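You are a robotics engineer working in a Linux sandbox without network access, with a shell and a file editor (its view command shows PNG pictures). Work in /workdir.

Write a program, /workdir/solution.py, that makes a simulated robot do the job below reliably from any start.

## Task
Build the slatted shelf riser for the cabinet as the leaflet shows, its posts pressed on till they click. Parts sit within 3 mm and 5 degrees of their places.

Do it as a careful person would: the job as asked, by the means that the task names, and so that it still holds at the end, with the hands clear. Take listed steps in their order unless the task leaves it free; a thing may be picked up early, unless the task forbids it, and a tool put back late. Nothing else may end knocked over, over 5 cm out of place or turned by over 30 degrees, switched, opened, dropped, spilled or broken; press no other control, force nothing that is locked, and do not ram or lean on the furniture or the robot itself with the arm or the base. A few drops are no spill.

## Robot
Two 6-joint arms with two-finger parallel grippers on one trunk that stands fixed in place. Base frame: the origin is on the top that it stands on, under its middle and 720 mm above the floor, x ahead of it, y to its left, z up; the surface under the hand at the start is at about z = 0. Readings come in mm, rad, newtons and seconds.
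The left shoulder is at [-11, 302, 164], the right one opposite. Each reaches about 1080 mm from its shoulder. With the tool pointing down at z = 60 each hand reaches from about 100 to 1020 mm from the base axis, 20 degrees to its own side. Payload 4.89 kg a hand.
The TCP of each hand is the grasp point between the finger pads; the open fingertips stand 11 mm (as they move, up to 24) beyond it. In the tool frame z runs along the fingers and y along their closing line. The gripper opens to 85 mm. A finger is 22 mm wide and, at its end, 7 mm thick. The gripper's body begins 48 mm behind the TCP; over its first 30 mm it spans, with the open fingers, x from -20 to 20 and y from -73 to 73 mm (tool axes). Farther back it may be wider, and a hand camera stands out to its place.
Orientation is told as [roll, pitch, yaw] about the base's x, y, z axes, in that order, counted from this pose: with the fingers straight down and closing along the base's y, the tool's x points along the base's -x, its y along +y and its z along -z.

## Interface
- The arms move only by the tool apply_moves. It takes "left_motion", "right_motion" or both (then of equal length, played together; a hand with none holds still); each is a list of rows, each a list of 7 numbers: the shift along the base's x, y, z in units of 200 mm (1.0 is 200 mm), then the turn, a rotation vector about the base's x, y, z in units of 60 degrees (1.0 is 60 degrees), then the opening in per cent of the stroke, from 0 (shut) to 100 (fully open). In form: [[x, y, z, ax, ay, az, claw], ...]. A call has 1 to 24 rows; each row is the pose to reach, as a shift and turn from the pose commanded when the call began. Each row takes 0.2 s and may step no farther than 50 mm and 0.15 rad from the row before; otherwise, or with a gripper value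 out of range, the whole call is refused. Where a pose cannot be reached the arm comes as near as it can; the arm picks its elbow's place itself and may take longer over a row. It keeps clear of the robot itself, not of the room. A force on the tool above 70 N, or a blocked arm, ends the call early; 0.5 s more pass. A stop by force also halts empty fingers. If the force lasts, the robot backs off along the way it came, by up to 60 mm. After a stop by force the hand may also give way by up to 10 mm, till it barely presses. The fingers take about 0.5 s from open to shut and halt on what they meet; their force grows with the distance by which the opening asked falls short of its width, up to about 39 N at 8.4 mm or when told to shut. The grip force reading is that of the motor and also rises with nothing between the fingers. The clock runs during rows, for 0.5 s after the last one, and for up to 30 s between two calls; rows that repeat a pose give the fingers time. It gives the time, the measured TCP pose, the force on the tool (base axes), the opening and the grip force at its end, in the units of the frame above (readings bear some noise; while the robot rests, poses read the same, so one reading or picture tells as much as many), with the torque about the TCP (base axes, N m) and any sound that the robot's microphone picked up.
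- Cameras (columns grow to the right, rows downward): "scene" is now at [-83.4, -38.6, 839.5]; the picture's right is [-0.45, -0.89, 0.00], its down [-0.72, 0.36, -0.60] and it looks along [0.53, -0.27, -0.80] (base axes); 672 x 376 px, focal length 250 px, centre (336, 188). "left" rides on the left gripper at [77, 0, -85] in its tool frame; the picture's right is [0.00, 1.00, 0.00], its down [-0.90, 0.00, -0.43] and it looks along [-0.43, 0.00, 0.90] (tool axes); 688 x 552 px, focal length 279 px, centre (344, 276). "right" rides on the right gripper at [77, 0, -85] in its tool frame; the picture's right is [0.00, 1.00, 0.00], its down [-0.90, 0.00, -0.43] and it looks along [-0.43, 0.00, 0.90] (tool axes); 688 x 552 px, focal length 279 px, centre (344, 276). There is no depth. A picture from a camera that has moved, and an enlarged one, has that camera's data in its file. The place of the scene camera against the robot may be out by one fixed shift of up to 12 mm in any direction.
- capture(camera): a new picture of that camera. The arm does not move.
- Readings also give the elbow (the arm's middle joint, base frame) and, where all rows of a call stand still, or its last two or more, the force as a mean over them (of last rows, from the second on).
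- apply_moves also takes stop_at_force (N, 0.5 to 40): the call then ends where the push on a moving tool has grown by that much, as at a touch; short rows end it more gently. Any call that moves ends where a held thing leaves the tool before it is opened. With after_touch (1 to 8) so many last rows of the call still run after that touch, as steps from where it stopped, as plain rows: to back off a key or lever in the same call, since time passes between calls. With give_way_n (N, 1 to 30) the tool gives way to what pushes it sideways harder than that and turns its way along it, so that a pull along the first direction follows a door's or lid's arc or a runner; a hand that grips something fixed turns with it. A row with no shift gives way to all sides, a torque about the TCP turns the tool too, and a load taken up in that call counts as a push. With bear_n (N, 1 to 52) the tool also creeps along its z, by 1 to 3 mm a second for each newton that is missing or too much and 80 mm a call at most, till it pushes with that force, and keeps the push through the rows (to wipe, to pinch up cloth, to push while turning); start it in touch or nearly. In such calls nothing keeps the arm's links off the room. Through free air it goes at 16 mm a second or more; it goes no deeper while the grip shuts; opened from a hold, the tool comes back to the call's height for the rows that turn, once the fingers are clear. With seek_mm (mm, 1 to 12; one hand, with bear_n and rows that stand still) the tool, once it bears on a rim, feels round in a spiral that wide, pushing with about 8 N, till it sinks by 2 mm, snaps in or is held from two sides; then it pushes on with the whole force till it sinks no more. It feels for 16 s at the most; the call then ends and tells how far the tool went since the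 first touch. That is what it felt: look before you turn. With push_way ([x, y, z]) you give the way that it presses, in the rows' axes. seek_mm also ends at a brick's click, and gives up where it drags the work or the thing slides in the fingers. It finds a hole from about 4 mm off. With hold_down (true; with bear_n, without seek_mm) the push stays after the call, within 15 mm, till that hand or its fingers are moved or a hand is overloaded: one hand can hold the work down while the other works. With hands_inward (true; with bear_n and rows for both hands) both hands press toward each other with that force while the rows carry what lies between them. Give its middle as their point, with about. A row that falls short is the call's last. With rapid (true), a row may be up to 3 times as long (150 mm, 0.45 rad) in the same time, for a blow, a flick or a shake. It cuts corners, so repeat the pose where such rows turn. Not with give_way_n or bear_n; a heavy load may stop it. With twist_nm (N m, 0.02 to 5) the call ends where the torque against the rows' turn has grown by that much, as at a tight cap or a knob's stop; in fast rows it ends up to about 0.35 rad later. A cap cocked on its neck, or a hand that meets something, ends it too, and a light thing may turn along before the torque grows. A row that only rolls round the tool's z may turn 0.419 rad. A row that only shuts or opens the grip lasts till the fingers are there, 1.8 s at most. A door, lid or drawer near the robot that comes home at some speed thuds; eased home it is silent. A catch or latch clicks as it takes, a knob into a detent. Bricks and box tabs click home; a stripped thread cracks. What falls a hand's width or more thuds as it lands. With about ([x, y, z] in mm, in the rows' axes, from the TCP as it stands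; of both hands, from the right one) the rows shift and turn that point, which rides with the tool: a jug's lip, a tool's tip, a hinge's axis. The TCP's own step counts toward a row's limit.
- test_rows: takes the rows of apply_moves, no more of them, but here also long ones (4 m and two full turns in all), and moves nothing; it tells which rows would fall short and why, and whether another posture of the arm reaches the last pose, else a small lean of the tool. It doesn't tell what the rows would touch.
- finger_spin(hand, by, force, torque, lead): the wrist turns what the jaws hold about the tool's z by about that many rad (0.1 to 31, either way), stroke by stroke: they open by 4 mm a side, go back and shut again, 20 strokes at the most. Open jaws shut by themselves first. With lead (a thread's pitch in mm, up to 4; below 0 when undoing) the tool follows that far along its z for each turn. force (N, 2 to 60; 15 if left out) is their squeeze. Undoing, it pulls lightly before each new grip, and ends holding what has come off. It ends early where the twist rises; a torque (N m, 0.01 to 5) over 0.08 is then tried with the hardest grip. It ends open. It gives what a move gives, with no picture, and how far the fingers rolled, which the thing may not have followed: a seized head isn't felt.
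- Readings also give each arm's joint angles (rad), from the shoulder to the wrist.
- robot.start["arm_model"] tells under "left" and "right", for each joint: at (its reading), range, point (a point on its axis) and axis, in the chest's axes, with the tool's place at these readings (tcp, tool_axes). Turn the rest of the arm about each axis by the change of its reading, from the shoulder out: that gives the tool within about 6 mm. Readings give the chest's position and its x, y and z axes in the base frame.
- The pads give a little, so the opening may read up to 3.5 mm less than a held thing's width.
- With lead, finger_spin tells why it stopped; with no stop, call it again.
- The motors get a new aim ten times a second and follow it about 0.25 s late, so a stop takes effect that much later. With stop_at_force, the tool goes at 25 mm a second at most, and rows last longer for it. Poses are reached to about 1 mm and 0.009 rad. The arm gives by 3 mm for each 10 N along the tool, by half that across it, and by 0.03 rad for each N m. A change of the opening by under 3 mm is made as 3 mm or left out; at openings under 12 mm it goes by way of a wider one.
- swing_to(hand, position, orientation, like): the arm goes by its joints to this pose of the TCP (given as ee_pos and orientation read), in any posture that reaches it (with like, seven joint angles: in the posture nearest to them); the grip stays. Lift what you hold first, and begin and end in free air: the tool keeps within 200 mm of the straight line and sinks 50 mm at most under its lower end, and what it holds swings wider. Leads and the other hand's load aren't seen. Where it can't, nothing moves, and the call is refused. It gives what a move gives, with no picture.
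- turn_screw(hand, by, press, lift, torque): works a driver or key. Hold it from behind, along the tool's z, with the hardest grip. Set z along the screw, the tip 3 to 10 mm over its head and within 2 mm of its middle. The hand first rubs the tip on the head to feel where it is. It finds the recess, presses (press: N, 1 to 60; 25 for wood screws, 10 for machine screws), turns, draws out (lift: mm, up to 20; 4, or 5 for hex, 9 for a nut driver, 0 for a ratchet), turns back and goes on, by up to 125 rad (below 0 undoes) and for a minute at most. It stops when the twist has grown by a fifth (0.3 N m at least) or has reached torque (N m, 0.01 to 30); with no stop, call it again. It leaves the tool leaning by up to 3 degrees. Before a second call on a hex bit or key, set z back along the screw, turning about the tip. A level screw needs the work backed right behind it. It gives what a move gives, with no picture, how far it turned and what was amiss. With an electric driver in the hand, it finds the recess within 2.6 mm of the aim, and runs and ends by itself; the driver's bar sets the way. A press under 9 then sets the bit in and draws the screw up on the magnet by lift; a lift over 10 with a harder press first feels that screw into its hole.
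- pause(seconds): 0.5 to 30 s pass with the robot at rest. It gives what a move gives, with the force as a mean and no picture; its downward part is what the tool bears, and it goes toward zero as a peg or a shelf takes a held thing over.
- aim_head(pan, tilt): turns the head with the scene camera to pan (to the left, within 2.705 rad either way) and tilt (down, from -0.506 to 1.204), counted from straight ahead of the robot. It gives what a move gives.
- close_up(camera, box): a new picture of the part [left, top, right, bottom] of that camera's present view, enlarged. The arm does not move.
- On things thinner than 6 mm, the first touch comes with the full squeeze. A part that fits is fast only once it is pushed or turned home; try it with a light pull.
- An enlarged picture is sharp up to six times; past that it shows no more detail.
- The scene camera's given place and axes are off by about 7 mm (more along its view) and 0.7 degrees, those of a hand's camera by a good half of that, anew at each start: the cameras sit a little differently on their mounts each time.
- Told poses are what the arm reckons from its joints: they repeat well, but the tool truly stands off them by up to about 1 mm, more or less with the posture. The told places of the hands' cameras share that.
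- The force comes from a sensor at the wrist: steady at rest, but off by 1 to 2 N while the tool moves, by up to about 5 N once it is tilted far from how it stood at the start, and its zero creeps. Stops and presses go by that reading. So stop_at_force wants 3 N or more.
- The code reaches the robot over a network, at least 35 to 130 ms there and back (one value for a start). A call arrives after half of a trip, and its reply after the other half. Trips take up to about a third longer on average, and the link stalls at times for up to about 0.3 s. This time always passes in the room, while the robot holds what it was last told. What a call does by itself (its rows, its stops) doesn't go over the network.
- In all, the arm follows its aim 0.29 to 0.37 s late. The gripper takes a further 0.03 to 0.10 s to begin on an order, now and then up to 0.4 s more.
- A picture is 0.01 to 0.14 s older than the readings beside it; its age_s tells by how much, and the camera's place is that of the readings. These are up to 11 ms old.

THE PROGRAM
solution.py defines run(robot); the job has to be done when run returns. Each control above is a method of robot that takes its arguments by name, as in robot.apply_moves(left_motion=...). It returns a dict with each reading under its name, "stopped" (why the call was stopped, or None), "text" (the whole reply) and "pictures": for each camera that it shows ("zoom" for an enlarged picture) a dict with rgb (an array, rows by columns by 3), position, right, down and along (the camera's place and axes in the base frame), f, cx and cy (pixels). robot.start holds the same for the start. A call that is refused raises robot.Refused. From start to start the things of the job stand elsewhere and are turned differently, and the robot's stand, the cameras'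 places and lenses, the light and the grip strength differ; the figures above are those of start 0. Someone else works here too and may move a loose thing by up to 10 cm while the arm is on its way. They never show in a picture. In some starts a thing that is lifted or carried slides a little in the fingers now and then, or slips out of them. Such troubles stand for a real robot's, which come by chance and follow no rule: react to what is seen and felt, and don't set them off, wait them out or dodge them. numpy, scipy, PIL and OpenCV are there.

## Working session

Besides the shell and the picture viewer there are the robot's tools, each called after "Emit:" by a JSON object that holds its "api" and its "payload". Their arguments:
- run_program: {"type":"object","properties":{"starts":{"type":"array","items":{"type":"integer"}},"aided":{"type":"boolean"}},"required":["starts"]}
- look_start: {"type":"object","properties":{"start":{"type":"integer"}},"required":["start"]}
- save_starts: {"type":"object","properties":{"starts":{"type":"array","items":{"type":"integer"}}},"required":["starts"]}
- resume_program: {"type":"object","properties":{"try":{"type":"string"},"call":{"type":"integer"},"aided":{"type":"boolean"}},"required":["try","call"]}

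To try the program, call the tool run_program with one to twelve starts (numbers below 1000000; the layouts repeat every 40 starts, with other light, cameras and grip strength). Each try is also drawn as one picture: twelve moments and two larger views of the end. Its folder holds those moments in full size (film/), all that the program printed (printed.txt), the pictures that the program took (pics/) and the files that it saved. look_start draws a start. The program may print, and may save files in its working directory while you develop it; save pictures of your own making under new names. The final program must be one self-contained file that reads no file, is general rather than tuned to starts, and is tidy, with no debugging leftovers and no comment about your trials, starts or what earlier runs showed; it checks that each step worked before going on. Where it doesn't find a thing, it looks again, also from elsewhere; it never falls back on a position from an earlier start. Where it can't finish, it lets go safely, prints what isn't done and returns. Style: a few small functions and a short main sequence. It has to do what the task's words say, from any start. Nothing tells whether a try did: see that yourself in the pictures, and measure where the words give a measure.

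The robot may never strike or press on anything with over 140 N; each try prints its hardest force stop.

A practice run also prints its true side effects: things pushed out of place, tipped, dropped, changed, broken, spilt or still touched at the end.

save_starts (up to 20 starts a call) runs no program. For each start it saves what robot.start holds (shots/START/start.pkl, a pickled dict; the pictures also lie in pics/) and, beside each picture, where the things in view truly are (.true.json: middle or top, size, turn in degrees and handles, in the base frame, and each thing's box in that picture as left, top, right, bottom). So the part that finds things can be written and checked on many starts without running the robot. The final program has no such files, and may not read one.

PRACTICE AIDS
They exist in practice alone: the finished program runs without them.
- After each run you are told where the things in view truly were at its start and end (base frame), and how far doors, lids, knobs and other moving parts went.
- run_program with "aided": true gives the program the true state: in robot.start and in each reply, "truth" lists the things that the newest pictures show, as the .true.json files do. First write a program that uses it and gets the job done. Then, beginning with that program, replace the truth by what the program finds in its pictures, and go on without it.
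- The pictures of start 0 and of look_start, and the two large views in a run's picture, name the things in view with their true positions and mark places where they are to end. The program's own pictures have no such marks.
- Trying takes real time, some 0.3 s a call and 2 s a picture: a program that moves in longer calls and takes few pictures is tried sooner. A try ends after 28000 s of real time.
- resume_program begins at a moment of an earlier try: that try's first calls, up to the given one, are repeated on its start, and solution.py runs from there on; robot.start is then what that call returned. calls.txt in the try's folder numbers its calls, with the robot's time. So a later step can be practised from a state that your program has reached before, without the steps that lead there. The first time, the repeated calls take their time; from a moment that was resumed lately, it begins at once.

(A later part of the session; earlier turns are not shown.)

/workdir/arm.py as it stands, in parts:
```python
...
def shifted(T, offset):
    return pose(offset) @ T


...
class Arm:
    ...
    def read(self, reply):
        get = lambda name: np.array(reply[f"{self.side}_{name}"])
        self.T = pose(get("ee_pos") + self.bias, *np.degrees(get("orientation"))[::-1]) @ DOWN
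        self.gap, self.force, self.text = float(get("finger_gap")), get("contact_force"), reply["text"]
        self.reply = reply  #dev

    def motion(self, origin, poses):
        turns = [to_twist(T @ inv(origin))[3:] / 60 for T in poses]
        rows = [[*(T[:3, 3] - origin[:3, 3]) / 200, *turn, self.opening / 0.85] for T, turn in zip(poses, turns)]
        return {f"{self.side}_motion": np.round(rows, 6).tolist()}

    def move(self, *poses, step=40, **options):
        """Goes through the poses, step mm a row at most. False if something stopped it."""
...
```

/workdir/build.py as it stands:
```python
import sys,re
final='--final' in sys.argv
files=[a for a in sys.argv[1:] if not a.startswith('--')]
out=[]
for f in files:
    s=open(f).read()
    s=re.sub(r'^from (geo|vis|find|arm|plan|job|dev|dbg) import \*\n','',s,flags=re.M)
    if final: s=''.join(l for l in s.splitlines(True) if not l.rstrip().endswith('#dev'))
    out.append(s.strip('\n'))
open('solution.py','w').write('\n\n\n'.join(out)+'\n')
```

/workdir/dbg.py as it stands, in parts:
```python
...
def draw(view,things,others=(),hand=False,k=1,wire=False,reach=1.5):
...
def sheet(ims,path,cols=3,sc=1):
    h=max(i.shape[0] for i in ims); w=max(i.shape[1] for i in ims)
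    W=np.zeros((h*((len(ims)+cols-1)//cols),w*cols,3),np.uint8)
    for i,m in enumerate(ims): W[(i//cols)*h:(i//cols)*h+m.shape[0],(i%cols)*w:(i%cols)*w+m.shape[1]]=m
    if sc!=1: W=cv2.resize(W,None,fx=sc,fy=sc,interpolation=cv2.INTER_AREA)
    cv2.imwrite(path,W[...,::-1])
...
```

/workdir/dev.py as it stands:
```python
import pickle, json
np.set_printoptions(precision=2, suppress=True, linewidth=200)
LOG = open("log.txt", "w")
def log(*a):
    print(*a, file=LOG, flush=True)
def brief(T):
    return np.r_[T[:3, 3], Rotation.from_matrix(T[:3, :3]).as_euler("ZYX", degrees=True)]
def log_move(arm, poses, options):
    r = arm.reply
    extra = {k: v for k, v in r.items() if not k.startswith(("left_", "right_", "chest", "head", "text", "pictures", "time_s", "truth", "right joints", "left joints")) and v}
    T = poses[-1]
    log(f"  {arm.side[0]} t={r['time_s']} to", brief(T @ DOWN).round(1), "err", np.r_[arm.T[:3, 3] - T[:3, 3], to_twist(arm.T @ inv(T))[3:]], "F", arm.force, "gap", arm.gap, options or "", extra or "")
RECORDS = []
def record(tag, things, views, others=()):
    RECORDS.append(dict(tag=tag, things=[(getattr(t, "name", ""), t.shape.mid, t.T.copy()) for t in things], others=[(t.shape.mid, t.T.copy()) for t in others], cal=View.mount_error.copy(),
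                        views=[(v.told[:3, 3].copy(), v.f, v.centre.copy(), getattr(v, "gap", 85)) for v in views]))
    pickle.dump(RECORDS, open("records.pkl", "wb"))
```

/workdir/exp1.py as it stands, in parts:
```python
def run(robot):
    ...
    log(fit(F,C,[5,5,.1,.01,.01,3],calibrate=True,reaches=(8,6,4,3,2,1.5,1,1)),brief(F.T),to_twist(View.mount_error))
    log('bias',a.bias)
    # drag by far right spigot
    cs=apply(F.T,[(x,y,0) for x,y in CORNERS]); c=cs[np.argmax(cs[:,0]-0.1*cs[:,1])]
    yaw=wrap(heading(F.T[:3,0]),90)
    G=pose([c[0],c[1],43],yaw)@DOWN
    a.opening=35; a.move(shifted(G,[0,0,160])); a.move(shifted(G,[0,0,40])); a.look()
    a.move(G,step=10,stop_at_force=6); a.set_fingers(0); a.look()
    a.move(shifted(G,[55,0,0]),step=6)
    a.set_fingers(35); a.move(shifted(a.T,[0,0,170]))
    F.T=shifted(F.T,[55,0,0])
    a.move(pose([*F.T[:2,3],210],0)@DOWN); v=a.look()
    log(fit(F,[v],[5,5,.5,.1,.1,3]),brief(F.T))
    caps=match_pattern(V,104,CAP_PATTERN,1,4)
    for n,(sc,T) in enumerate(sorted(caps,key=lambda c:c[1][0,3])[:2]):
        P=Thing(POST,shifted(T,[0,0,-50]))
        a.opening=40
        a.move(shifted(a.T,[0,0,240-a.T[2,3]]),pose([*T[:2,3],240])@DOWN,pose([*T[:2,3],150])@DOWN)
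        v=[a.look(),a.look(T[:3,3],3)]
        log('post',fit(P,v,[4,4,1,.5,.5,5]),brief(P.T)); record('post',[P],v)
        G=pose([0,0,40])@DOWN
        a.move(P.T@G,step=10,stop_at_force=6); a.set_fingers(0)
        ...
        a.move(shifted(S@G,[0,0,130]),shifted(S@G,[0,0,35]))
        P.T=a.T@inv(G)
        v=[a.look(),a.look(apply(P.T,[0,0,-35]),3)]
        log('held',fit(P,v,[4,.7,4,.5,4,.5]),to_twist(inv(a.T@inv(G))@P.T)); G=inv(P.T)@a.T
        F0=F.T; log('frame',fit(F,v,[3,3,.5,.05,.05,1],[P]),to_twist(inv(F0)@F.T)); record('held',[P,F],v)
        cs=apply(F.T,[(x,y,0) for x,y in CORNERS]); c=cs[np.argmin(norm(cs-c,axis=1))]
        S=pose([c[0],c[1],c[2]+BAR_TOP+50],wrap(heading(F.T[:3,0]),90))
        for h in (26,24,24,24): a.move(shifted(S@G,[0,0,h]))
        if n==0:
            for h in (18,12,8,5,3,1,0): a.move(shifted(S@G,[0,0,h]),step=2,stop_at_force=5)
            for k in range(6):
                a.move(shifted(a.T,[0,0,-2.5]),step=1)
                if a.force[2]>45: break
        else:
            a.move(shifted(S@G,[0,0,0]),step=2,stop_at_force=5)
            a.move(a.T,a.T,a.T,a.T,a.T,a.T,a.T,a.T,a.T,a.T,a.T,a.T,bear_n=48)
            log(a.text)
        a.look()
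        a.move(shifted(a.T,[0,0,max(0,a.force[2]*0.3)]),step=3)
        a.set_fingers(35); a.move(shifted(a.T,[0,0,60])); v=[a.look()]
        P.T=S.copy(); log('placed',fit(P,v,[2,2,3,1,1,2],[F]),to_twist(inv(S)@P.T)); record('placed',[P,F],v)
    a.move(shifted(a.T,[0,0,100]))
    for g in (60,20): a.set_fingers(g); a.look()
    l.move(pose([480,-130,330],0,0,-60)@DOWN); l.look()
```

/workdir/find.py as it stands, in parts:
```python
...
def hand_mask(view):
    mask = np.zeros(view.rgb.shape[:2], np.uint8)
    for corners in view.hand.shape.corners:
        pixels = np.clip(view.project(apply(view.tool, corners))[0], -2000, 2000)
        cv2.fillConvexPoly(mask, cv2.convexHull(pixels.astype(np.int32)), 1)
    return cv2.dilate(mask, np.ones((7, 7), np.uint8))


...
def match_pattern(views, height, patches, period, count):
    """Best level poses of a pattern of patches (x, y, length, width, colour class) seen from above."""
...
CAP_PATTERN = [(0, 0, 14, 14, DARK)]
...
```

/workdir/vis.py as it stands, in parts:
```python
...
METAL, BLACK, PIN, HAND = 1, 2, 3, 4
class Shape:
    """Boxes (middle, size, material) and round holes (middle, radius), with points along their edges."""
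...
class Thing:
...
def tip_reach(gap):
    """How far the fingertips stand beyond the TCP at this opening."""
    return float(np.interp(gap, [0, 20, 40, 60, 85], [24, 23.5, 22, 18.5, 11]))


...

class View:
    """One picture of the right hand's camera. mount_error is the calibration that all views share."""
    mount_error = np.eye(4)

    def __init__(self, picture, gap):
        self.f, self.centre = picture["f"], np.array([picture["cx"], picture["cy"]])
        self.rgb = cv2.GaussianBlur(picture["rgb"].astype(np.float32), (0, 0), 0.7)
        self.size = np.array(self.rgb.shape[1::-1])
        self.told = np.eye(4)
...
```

View /tmp/m.png

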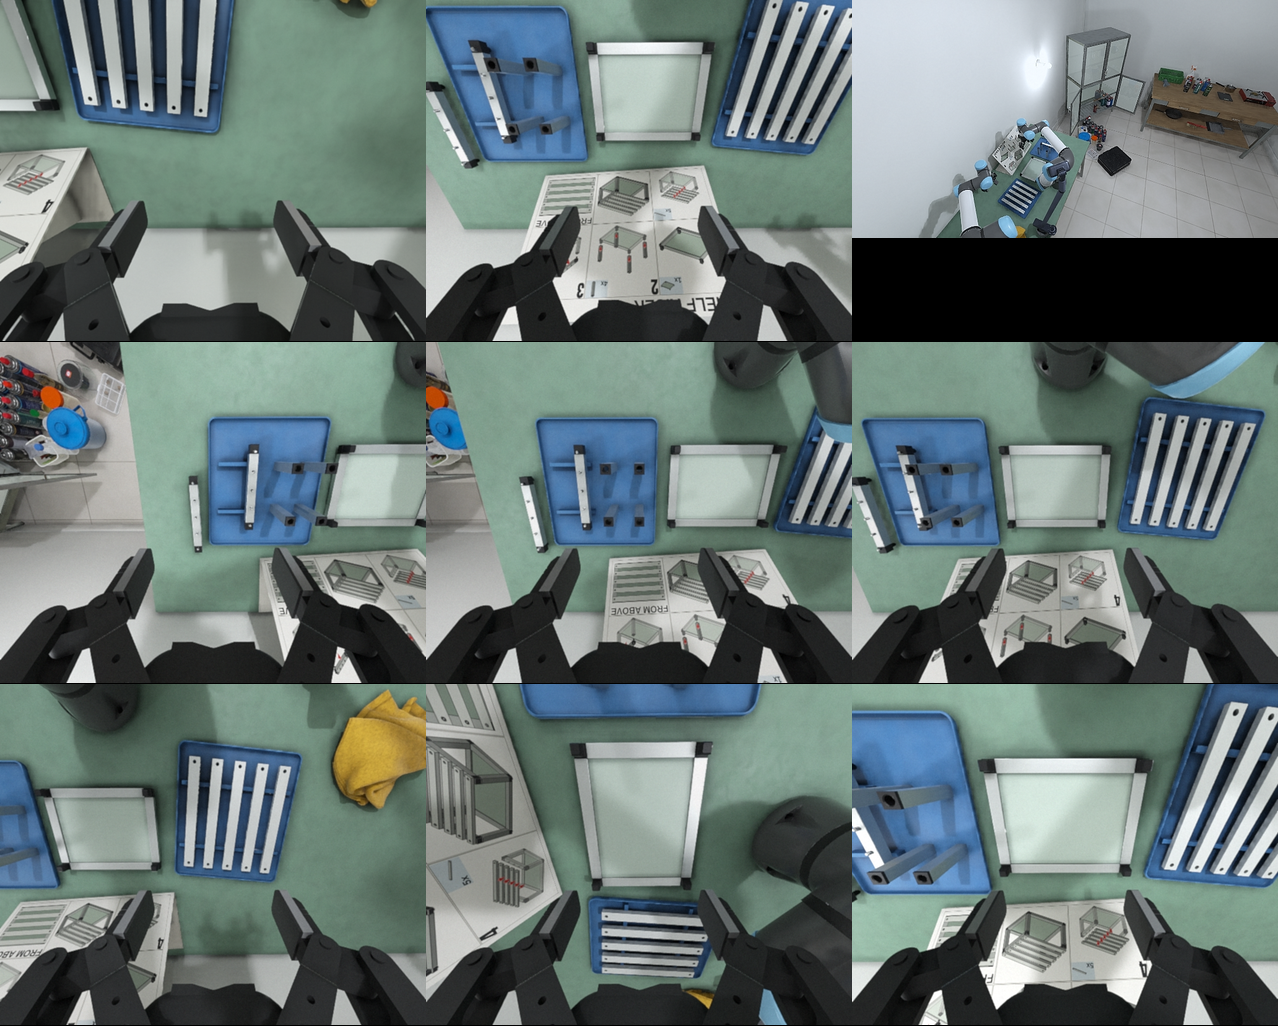

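```bash
cd /workdir; cat > /tmp/hb.py <<'E'
import sys; sys.path.insert(0,'/workdir')
from dbg import *
from find import *
import json
from PIL import Image
def load(p):
    d=json.load(open(p+'.json')); d['rgb']=np.array(Image.open(p+'.png').convert('RGB')); return d
print(open('/workdir/runs/009_start15/pics/100_right.json').read())
ims=[]
for n,g in (('009',85.1),('100',60),('036',40.5),('027',14.7),('102',20),('043',0)):
    v=View(load(f'/workdir/runs/009_start15/pics/{n}_right'),g); ims.append(draw(v,[],hand=True))
sheet(ims,'/tmp/m.png',3,0.7)
E
python3 /tmp/hb.py
```

```text
{"position": [387.2, -344.6, 302.6], "right": [-0.0558, 0.9984, -0.0043], "down": [0.9071, 0.0525, 0.4175], "along": [0.4171, 0.0194, -0.9087], "f": 278.9, "cx": 344.0, "cy": 276.0, "age_s": 0.041}
```

View /tmp/m.png

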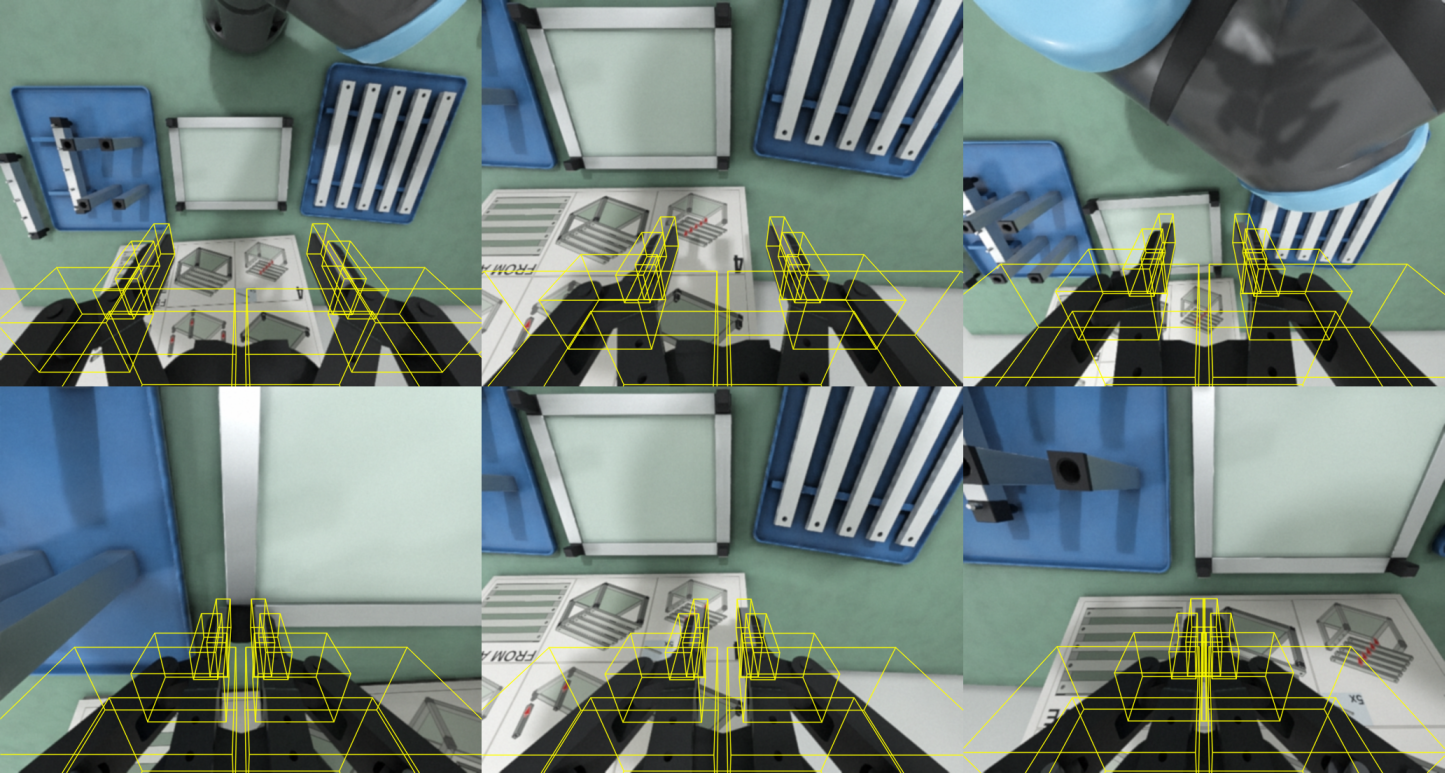

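View /workdir/runs/009_start15/pics/105_left.png

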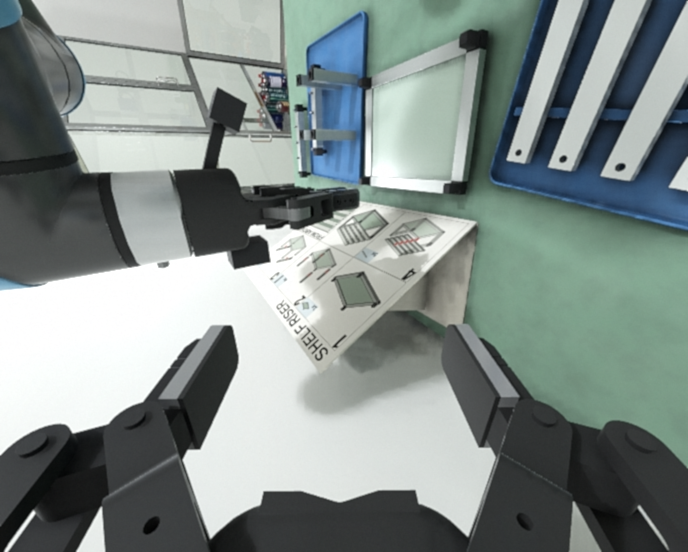

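```bash
cd /workdir; cat > /tmp/hb.py <<'E'
import sys; sys.path.insert(0,'/workdir')
from dbg import *
from find import *
import json, vis
from PIL import Image
def load(p):
    d=json.load(open(p+'.json')); d['rgb']=np.array(Image.open(p+'.png').convert('RGB')); return d
def hand_boxes(gap):
    tip, boxes = tip_reach(gap), [((0, 0, -66), (38, 64, 36), HAND)]
    for side in (-1, 1):
        boxes += [((0, side * (gap / 2 + 4), tip - 19), (23, 9, 39), HAND),
                  ((0, side * (gap / 2 + 10), tip - 27), (16, 12, 30), HAND),
                  ((0, side * (gap / 2 + 16), tip - 47), (30, 32, 20), HAND),
                  ((0, side * (gap *0.4 + 26), tip - 65), (38, 46, 22), HAND)]
    return boxes
vis.hand_boxes=hand_boxes
ims=[]
for n,g in (('009',85.1),('100',60),('036',40.5),('027',14.7),('102',20)):
    v=View(load(f'/workdir/runs/009_start15/pics/{n}_right'),g); im=np.clip(v.rgb*1.5,0,255).astype(np.uint8); m=hand_mask(v)
    im[(m>0)&(cv2.erode(m,np.ones((3,3)))==0)]=(255,255,0); ims.append(im)
L=View(load('/workdir/runs/009_start15/pics/105_left'),85)
s=Shape([((78,0,-98),(34,28,32),1),((0,0,-120),(76,76,100),1),((-48,0,-84),(24,24,26),1)]+hand_boxes(20))
im=draw(L,[Thing(s,v.tool)],wire=True,k=2); ims.append(im[100:652,200:888])
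sheet(ims,'/tmp/m.png',3,0.7)
E
python3 /tmp/hb.py
```

```text
(no output)
```

View /tmp/m.png

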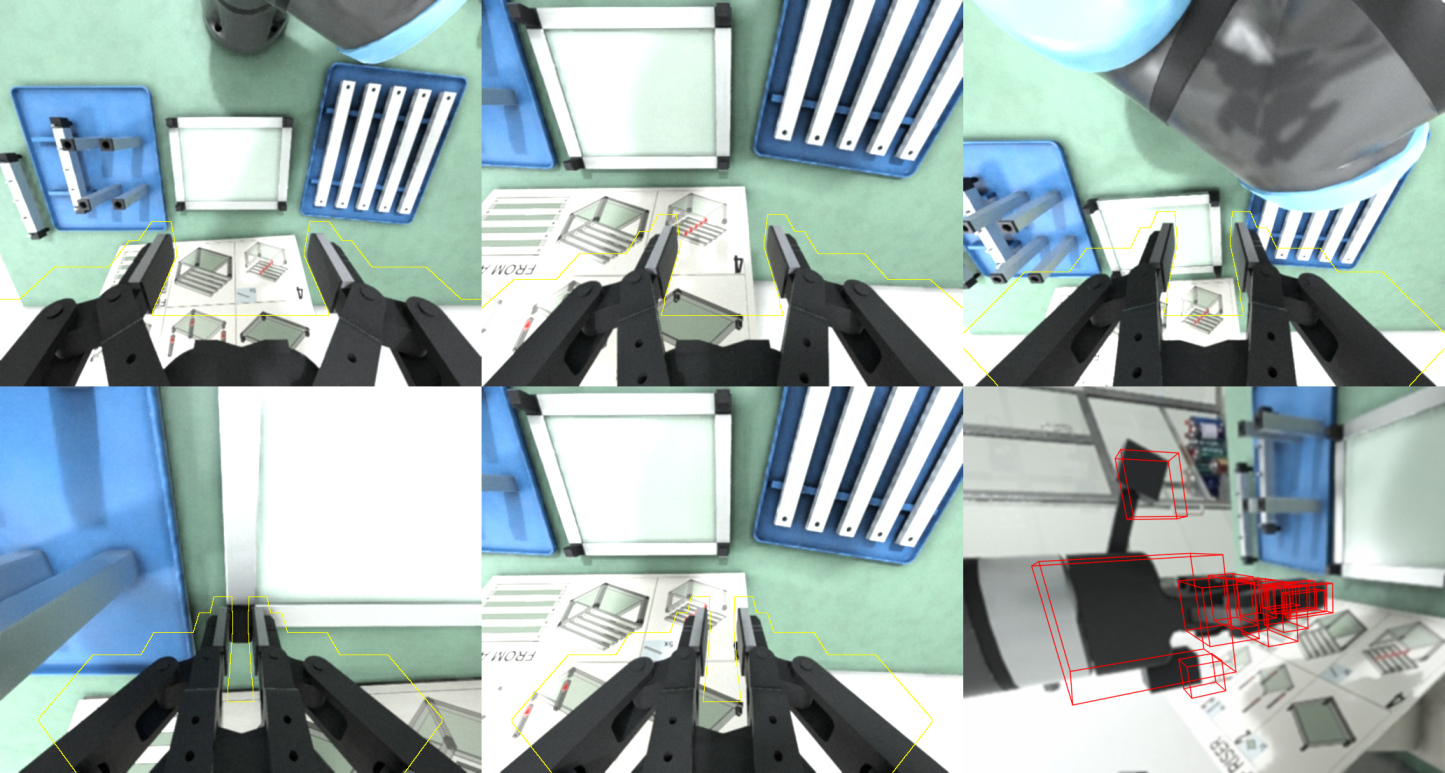

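```bash
cd /workdir; cat tools_sum.py; head -c 3000 /tmp/sum.txt; ls shots/18 shots/18/pics; python3 -c "
import json
d=json.load(open('shots/18/pics/000_scene.true.json'))
print(str(d)[:3000])"
```

```text
import json,pickle,glob
for i in range(40):
    s=pickle.load(open(f'shots/{i}/start.pkl','rb'))
    T={}
    for c in ('scene','left','right'):
        for t in json.load(open(f'shots/{i}/pics/000_{c}.true.json'))['things']:
            k=(t['name'],tuple(t.get('centre',t.get('top',[0,0,0]))))
            if k not in T or 'yaw' in t: T[k]=t
    print('==',i,'L',s['left_ee_pos'],'R',s['right_ee_pos'],'head',s.get('head pan, tilt'),s['pictures']['scene']['position'].round(), s['arm_model']['right']['point'][0], s['arm_model']['left']['point'][0])
    for n in sorted(set(k[0] for k in T)):
        l=[t for k,t in T.items() if k[0]==n]
        print('   ',i,n,len(l),[ ((*[int(x) for x in t['centre']],int(t['yaw']),t['tilt']) if 'yaw' in t else t) for t in l], set(tuple(int(x) for x in t.get('size',[])) for t in l))
== 0 L [559.3, -38.7, 305.2] R [207.6, -914.2, 249.8] head [-0.466, 0.932] [-83. -39. 840.] [60.0, -420.0, 0.0] [60.0, 420.0, 0.0]
    0 corner post 4 [(222, -648, 54, -87, 0), (225, -708, 54, -87, 0), (322, -643, 54, -87, 0), (325, -702, 54, -87, 0)] {(19, 19, 100)}
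    0 leaflet 1 [(580, -411, 133, -91, 0)] {(420, 193, 265)}
    0 parts tray 2 [(277, -735, 11, -87, 0), (266, -156, 7, -90, 0)] {(260, 300, 22), (260, 300, 14)}
    0 riser frame 1 [(290, -450, 19, -90, 0)] {(240, 190, 37)}
    0 side rail 2 [(333, -755, 29, 98, 0), (286, -889, 25, 54, 4)] {(19, 190, 43)}
    0 slat 5 [(266, -62, 19, 0, 0), (266, -109, 19, 0, 0), (266, -156, 19, 0, 0), (266, -203, 19, 0, 0), (266, -250, 19, 0, 0)] {(240, 22, 10)}
== 1 L [467.4, -84.1, 307.3] R [207.8, -914.9, 313.3] head None [-761.   78.  935.] [60.0, -420.0, 0.0] [60.0, 420.0, 0.0]
    1 corner post 4 [(290, -640, 54, -90, 0), (290, -700, 54, -90, 0), (390, -640, 54, -90, 0), (390, -700, 54, -90, 0)] {(19, 19, 100)}
    1 parts tray 2 [(304, -188, 7, -94, 0), (340, -730, 11, -90, 0)] {(260, 300, 22), (260, 300, 14)}
    1 riser frame 1 [(332, -472, 19, -3, 0)] {(240, 190, 37)}
    1 side rail 2 [(259, -768, 27, -92, 4), (387, -866, 24, -131, 1)] {(19, 190, 43)}
    1 slat 5 [(311, -94, 19, -4, 0), (307, -141, 19, -4, 0), (304, -188, 19, -4, 0), (300, -235, 19, -4, 0), (296, -281, 19, -4, 0)] {(240, 22, 10)}
== 2 L [387.0, -36.4, 322.7] R [350.8, -888.8, 331.3] head None [-752.  131.  907.] [60.0, -420.0, 0.0] [60.0, 420.0, 0.0]
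    2 corner post 4 [(257, -648, 54, -86, 0), (262, -704, 55, -89, 5), (357, -641, 54, -86, 0), (361, -701, 54, -86, 0)] {(19, 19, 100)}
    2 parts tray 2 [(324, -156, 7, -90, 0), (314, -734, 11, -86, 0)] {(260, 300, 22), (260, 300, 14)}
    2 riser frame 1 [(356, -463, 19, -8, 0)] {(240, 190, 37)}
    2 side rail 2 [(223, -745, 21, 111, 66), (308, -859, 25, 115, 3)] {(19, 190, 43)}
    2 slat 5 [(324, -62, 19, 0, 0), (324, -109, 19, 0, 0), (324, -156, 19, 0, 0), (324, -203, 19, 0, 0), (324, -250, 19, 0, 0)] {(240, 22, 10)}
    2 yellow t-shirt 1 [{'name': 'yellow t-shirt', 'centre': [182.0, 150.0, 22.0], 'corners': [[288.0, 181.0, 10.0], [126.0, 266.0, 5.0], [71.0, 132.0, 15.0], [185.0, 55.0, 16.0]], 'top_z': 65.0, 'own_corners': [[131.0, 127.0, 3.0], [186.0, 156.0, 2.0], [214.0, 88.0, 1.0], [138.0, 265.0, 1.0]], 'lies_open': 0.22, 'neck': [227.0, 185.0, 2.0], 'box': [63, 348, 129, 376]}] {()}
== 3 L [385.8, -43.0, 322.4] R [398.3, -480.6, 266.9] head None [ -660. -2833.  1438.] [60.0, -420.0, 0.0] [60.0, 420.0, 0.0]
    3 corner post 4 [(252, -655, 54, -85, 0), (257, -715, 54, -85, 0), (351, -647, 54, -85, 0), (357, -706, 54, -85, 0)] {(19, 19, 100)}
    3 leaflet 1 [(604, -437, 133, -89, 0)] {(420, 193, 265)}
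    3 parts tray 2 [(305, -152, 7, -84, 0), (310, -741, 11, -85, 0)] {(260, 300, 22), (260, 300, 14)}
    3 riser frame 1 [(336, -455, 19, -89, 0)] {(240, 190, 37)}
    3 side rail 2 [(406, -810, 27, 96, 3), (402, -872, 22, -71, 0)] {(19, 190, 43)}
    3 slat 5 [(shots/18:
pics
start.pkl

shots/18/pics:
000_left.json
000_left.png
000_left.true.json
000_right.json
000_right.png
000_right.true.json
000_scene.json
000_scene.png
000_scene.true.json
{'time_s': 0.0, 'things': [{'name': 'riser frame', 'centre': [304.0, -472.0, 19.0], 'size': [240.0, 190.0, 37.0], 'yaw': 9.0, 'tilt': 0, 'foot_top_z': [0.0, 37.0], 'box': [125, 119, 172, 145]}, {'name': 'side rail', 'centre': [277.0, -781.0, 29.0], 'size': [19.0, 190.0, 43.0], 'yaw': -92.0, 'tilt': 0, 'foot_top_z': [7.0, 50.0], 'box': [164, 137, 190, 154]}, {'name': 'side rail', 'centre': [252.0, -889.0, 26.0], 'size': [19.0, 190.0, 43.0], 'yaw': 32.0, 'tilt': 5, 'foot_top_z': [-1.0, 53.0], 'box': [171, 148, 202, 155]}, {'name': 'slat', 'centre': [272.0, -83.0, 19.0], 'size': [240.0, 22.0, 10.0], 'yaw': 5.0, 'tilt': 0, 'foot_top_z': [14.0, 24.0]}, {'name': 'slat', 'centre': [276.0, -130.0, 19.0], 'size': [240.0, 22.0, 10.0], 'yaw': 5.0, 'tilt': 0, 'foot_top_z': [14.0, 24.0]}, {'name': 'slat', 'centre': [280.0, -177.0, 19.0], 'size': [240.0, 22.0, 10.0], 'yaw': 5.0, 'tilt': 0, 'foot_top_z': [14.0, 24.0]}, {'name': 'slat', 'centre': [284.0, -224.0, 19.0], 'size': [240.0, 22.0, 10.0], 'yaw': 5.0, 'tilt': 0, 'foot_top_z': [14.0, 24.0]}, {'name': 'slat', 'centre': [288.0, -271.0, 19.0], 'size': [240.0, 22.0, 10.0], 'yaw': 5.0, 'tilt': 0, 'foot_top_z': [14.0, 24.0], 'box': [118, 117, 142, 132]}, {'name': 'corner post', 'centre': [232.0, -654.0, 54.0], 'size': [19.0, 19.0, 100.0], 'yaw': -92.0, 'tilt': 0, 'foot_top_z': [4.0, 104.0], 'box':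 [154, 132, 162, 147]}, {'name': 'corner post', 'centre': [230.0, -714.0, 54.0], 'size': [19.0, 19.0, 100.0], 'yaw': -92.0, 'tilt': 0, 'foot_top_z': [4.0, 104.0], 'box': [160, 135, 167, 149]}, {'name': 'corner post', 'centre': [332.0, -658.0, 54.0], 'size': [19.0, 19.0, 100.0], 'yaw': -92.0, 'tilt': 0, 'foot_top_z': [4.0, 104.0], 'box': [166, 125, 174, 140]}, {'name': 'corner post', 'centre': [330.0, -718.0, 54.0], 'size': [19.0, 19.0, 100.0], 'yaw': -92.0, 'tilt': 0, 'foot_top_z': [4.0, 104.0], 'box': [172, 128, 179, 142]}, {'name': 'parts tray', 'centre': [279.0, -746.0, 11.0], 'size': [260.0, 300.0, 22.0], 'yaw': -92.0, 'tilt': 0, 'foot_top_z': [0.0, 22.0], 'box': [144, 130, 205, 163]}, {'name': 'parts tray', 'centre': [280.0, -177.0, 7.0], 'size': [260.0, 300.0, 14.0], 'yaw': -85.0, 'tilt': 0, 'foot_top_z': [0.0, 14.0], 'box': [89, 113, 148, 135]}]}
```

```bash
cd /workdir; cat > truth.py <<'E'
import json,pickle,numpy as np
def layout(i):
    T={}
    for c in ('scene','left','right'):
        for t in json.load(open(f'/workdir/shots/{i}/pics/000_{c}.true.json'))['things']:
            if 'yaw' in t: T[(t['name'],tuple(t['centre']))]=t
    return list(T.values())
E
cat > /tmp/lay.py <<'E'
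import sys; sys.path.insert(0,'/workdir')
from truth import *
import cv2
W=np.full((5*260,8*200,3),255,np.uint8)
for i in range(40):
    ox,oy=(i%8)*200,(i//8)*260
    P=lambda x,y:(int(ox+(x+20)*0.26),int(oy+(20-y)*0.245))
    cv2.putText(W,str(i),(ox+2,oy+30),0,0.6,(0,0,0),2)
    cv2.circle(W,P(60,-420),int(215*0.255),(200,200,200),1)
    for t in layout(i):
        a=np.radians(t['yaw']); R=np.array([[np.cos(a),-np.sin(a)],[np.sin(a),np.cos(a)]])
        c=np.array([[-1,-1],[1,-1],[1,1],[-1,1]])*np.array(t['size'][:2])/2@R.T+t['centre'][:2]
        col={'parts tray':(255,0,0),'leaflet':(0,150,0),'riser frame':(0,0,255)}.get(t['name'],(0,0,0))
        if t['name']=='side rail' and t['tilt']>20: col=(255,0,255)
        if t['name']=='slat': col=(180,180,180)
        cv2.polylines(W,[np.array([P(*p) for p in c])],True,col,1,cv2.LINE_AA)
cv2.imwrite('/tmp/m.png',W)
E
python3 /tmp/lay.py
```

```text
(no output)
```

View /tmp/m.png

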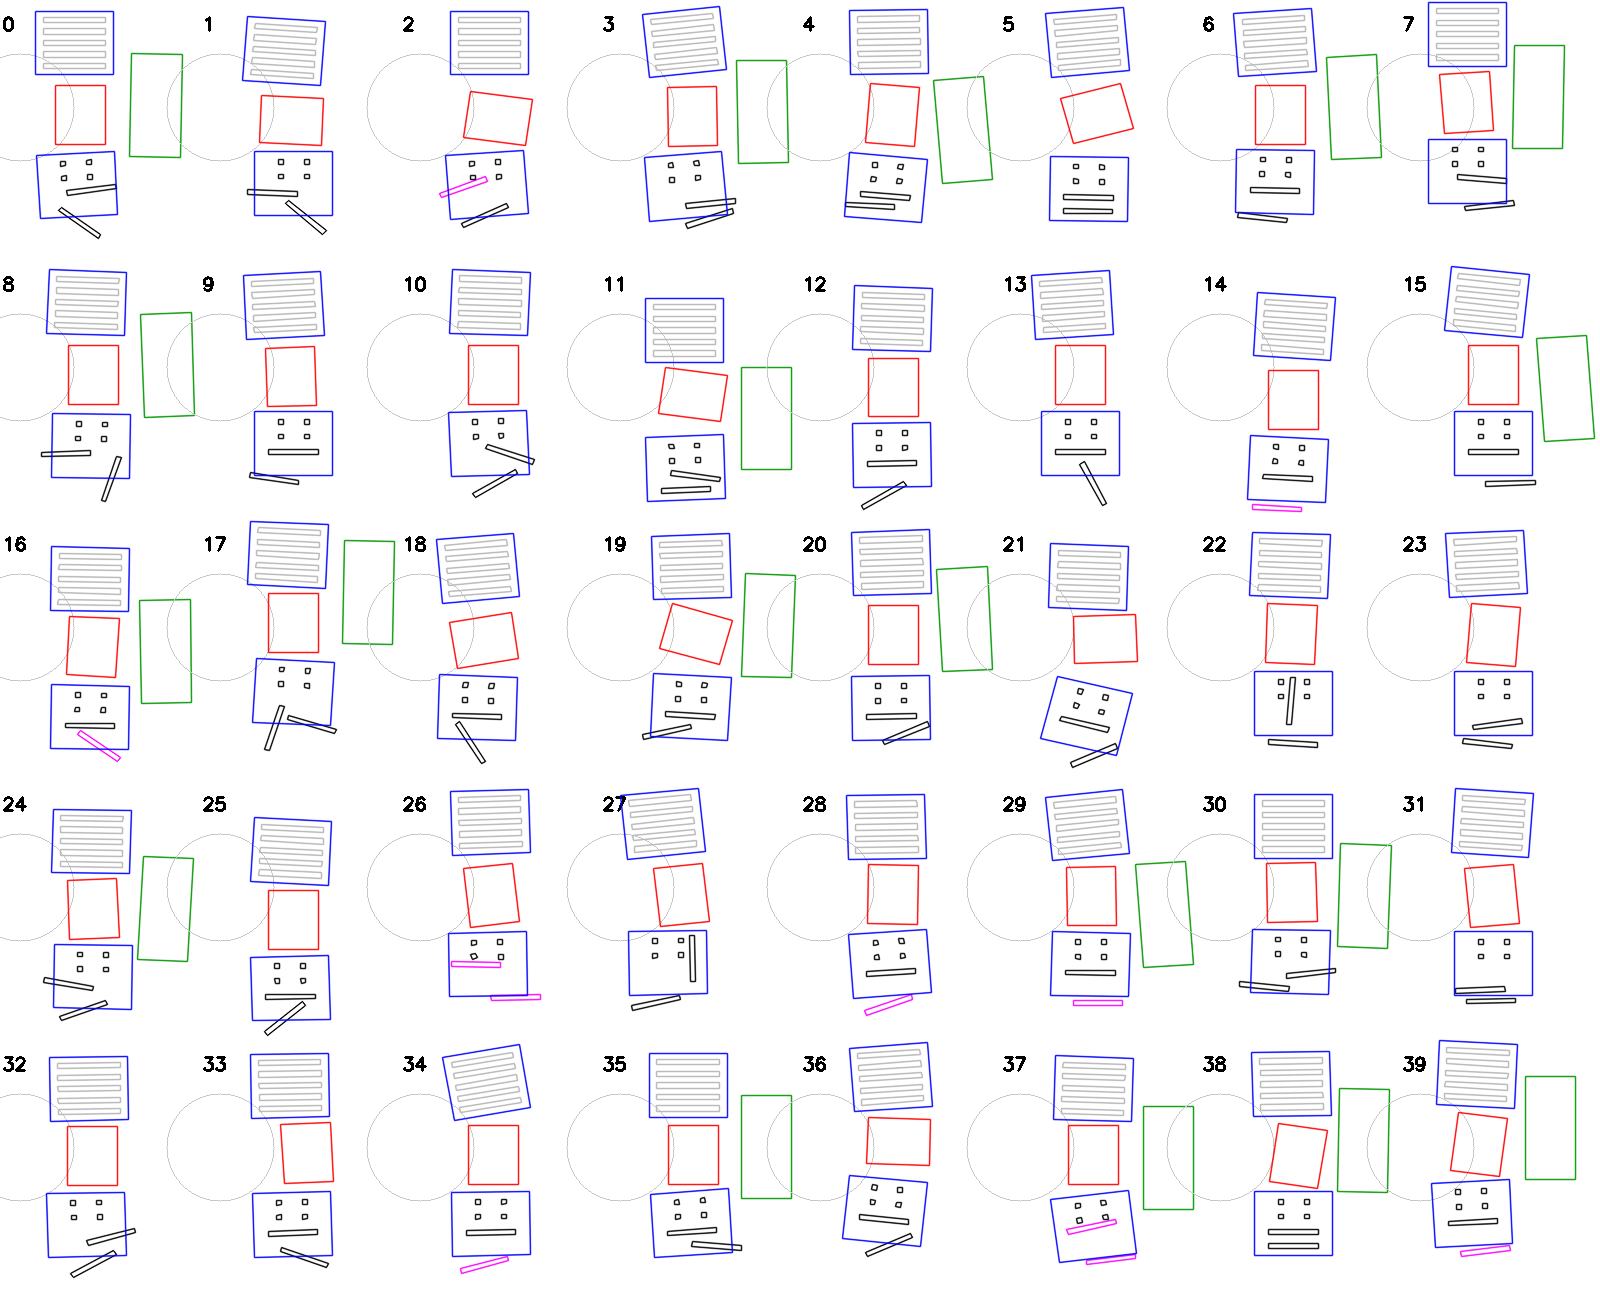

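```bash
cd /workdir; python3 - <<'E'
s=open('vis.py').read()
a=s.index('def hand_boxes'); b=s.index('class View')
s=s[:a]+'''def hand_boxes(gap):
    tip = tip_reach(gap)
    boxes = [((0, 0, -66), (38, 64, 36), HAND)]
    for side in (-1, 1):
        boxes += [((0, side * (gap / 2 + 4), tip - 19), (23, 8, 38), HAND),
                  ((0, side * (gap / 2 + 9), tip - 27), (16, 10, 30), HAND),
                  ((0, side * (gap / 2 + 16), tip - 47), (30, 32, 20), HAND),
                  ((0, side * (gap * 0.4 + 26), tip - 65), (38, 46, 22), HAND)]
    return boxes


'''+s[b:]
open('vis.py','w').write(s)
s=open('exp1.py').read()
s=s.replace("caps=match_pattern(V,104,CAP_PATTERN,1,4)","caps=[c for c in match_pattern(V,104,CAP_PATTERN,1,40) if 250<c[1][0,3]<420 and -730<c[1][1,3]<-600][:4]; log(caps)")
s=s.replace("[55,0,0]","[68,0,0]")
s=s[:s.index("    for g in (60,20)")]
s=s.replace("    a.move(shifted(a.T,[0,0,100]))\n","    a.move(shifted(a.T,[0,0,100])); log(robot.test_rows(**a.motion(a.T,[shifted(a.T,[0,0,50])])))\n")
s=s.replace("[:2]):","[:3]):").replace("if n==0:","if n!=1:")
open('exp1.py','w').write(s)
E
python3 build.py geo.py vis.py find.py arm.py dev.py exp1.py
```

```text
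(no output)
```

Emit:
{"api": "run_program", "payload": {"starts": [15]}}

```text
start 15: the program ran to its end; ended at 176 s after 111 calls; force stops 0; side effects: none; picture: runs/010_start15/film.png
truly, at the start (base frame, mm): riser frame middle [340.0, -450.0, 19.0], turned -90.0 degrees; side rail middle [340.0, -765.0, 29.0], turned -90.0 degrees; side rail middle [405.0, -891.0, 22.0], turned 92.0 degrees; slat middle [323.0, -59.0, 19.0], turned -6.0 degrees; slat middle [319.0, -106.0, 19.0], turned -6.0 degrees; slat middle [314.0, -153.0, 19.0], turned -6.0 degrees; slat middle [309.0, -200.0, 19.0], turned -6.0 degrees; slat middle [305.0, -247.0, 19.0], turned -6.0 degrees; corner post middle [290.0, -640.0, 54.0], turned -90.0 degrees; corner post middle [290.0, -700.0, 54.0], turned -90.0 degrees; corner post middle [390.0, -640.0, 54.0], turned -90.0 degrees; corner post middle [390.0, -700.0, 54.0], turned -90.0 degrees; parts tray middle [314.0, -153.0, 7.0], turned -96.0 degrees; leaflet middle [616.0, -505.0, 133.0], turned -86.0 degrees; parts tray middle [340.0, -730.0, 11.0], turned -90.0 degrees; yellow t-shirt middle [182.0, 150.0, 22.0], its own corners (two of the hem, then the upper outer ends) [[131.0, 127.0, 3.0], [186.0, 156.0, 2.0], [214.0, 88.0, 1.0], [138.0, 265.0, 1.0]], the middle of its top edge [227.0, 185.0, 2.0], 22% lying open
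truly, at the end (base frame, mm): riser frame middle [396.0, -457.0, 19.0], turned -86.0 degrees; side rail middle [340.0, -765.0, 29.0], turned -90.0 degrees; side rail middle [405.0, -891.0, 22.0], turned 92.0 degrees; slat middle [323.0, -59.0, 19.0], turned -6.0 degrees; slat middle [319.0, -106.0, 19.0], turned -6.0 degrees; slat middle [314.0, -153.0, 19.0], turned -6.0 degrees; slat middle [309.0, -200.0, 19.0], turned -6.0 degrees; slat middle [305.0, -245.0, 19.0], turned -5.0 degrees; corner post middle [497.0, -345.0, 50.0], turned -91.0 degrees; corner post middle [516.0, -627.0, 10.0], turned -174.0 degrees; corner post middle [309.0, -288.0, 24.0], turned -95.0 degrees; corner post middle [390.0, -700.0, 54.0], turned -90.0 degrees; parts tray middle [314.0, -153.0, 7.0], turned -96.0 degrees; leaflet middle [616.0, -505.0, 133.0], turned -86.0 degrees; yellow t-shirt middle [182.0, 150.0, 22.0], its own corners (two of the hem, then the upper outer ends) [[131.0, 127.0, 3.0], [186.0, 156.0, 2.0], [214.0, 88.0, 1.0], [138.0, 265.0, 1.0]], the middle of its top edge [227.0, 185.0, 2.0], 22% lying open
```

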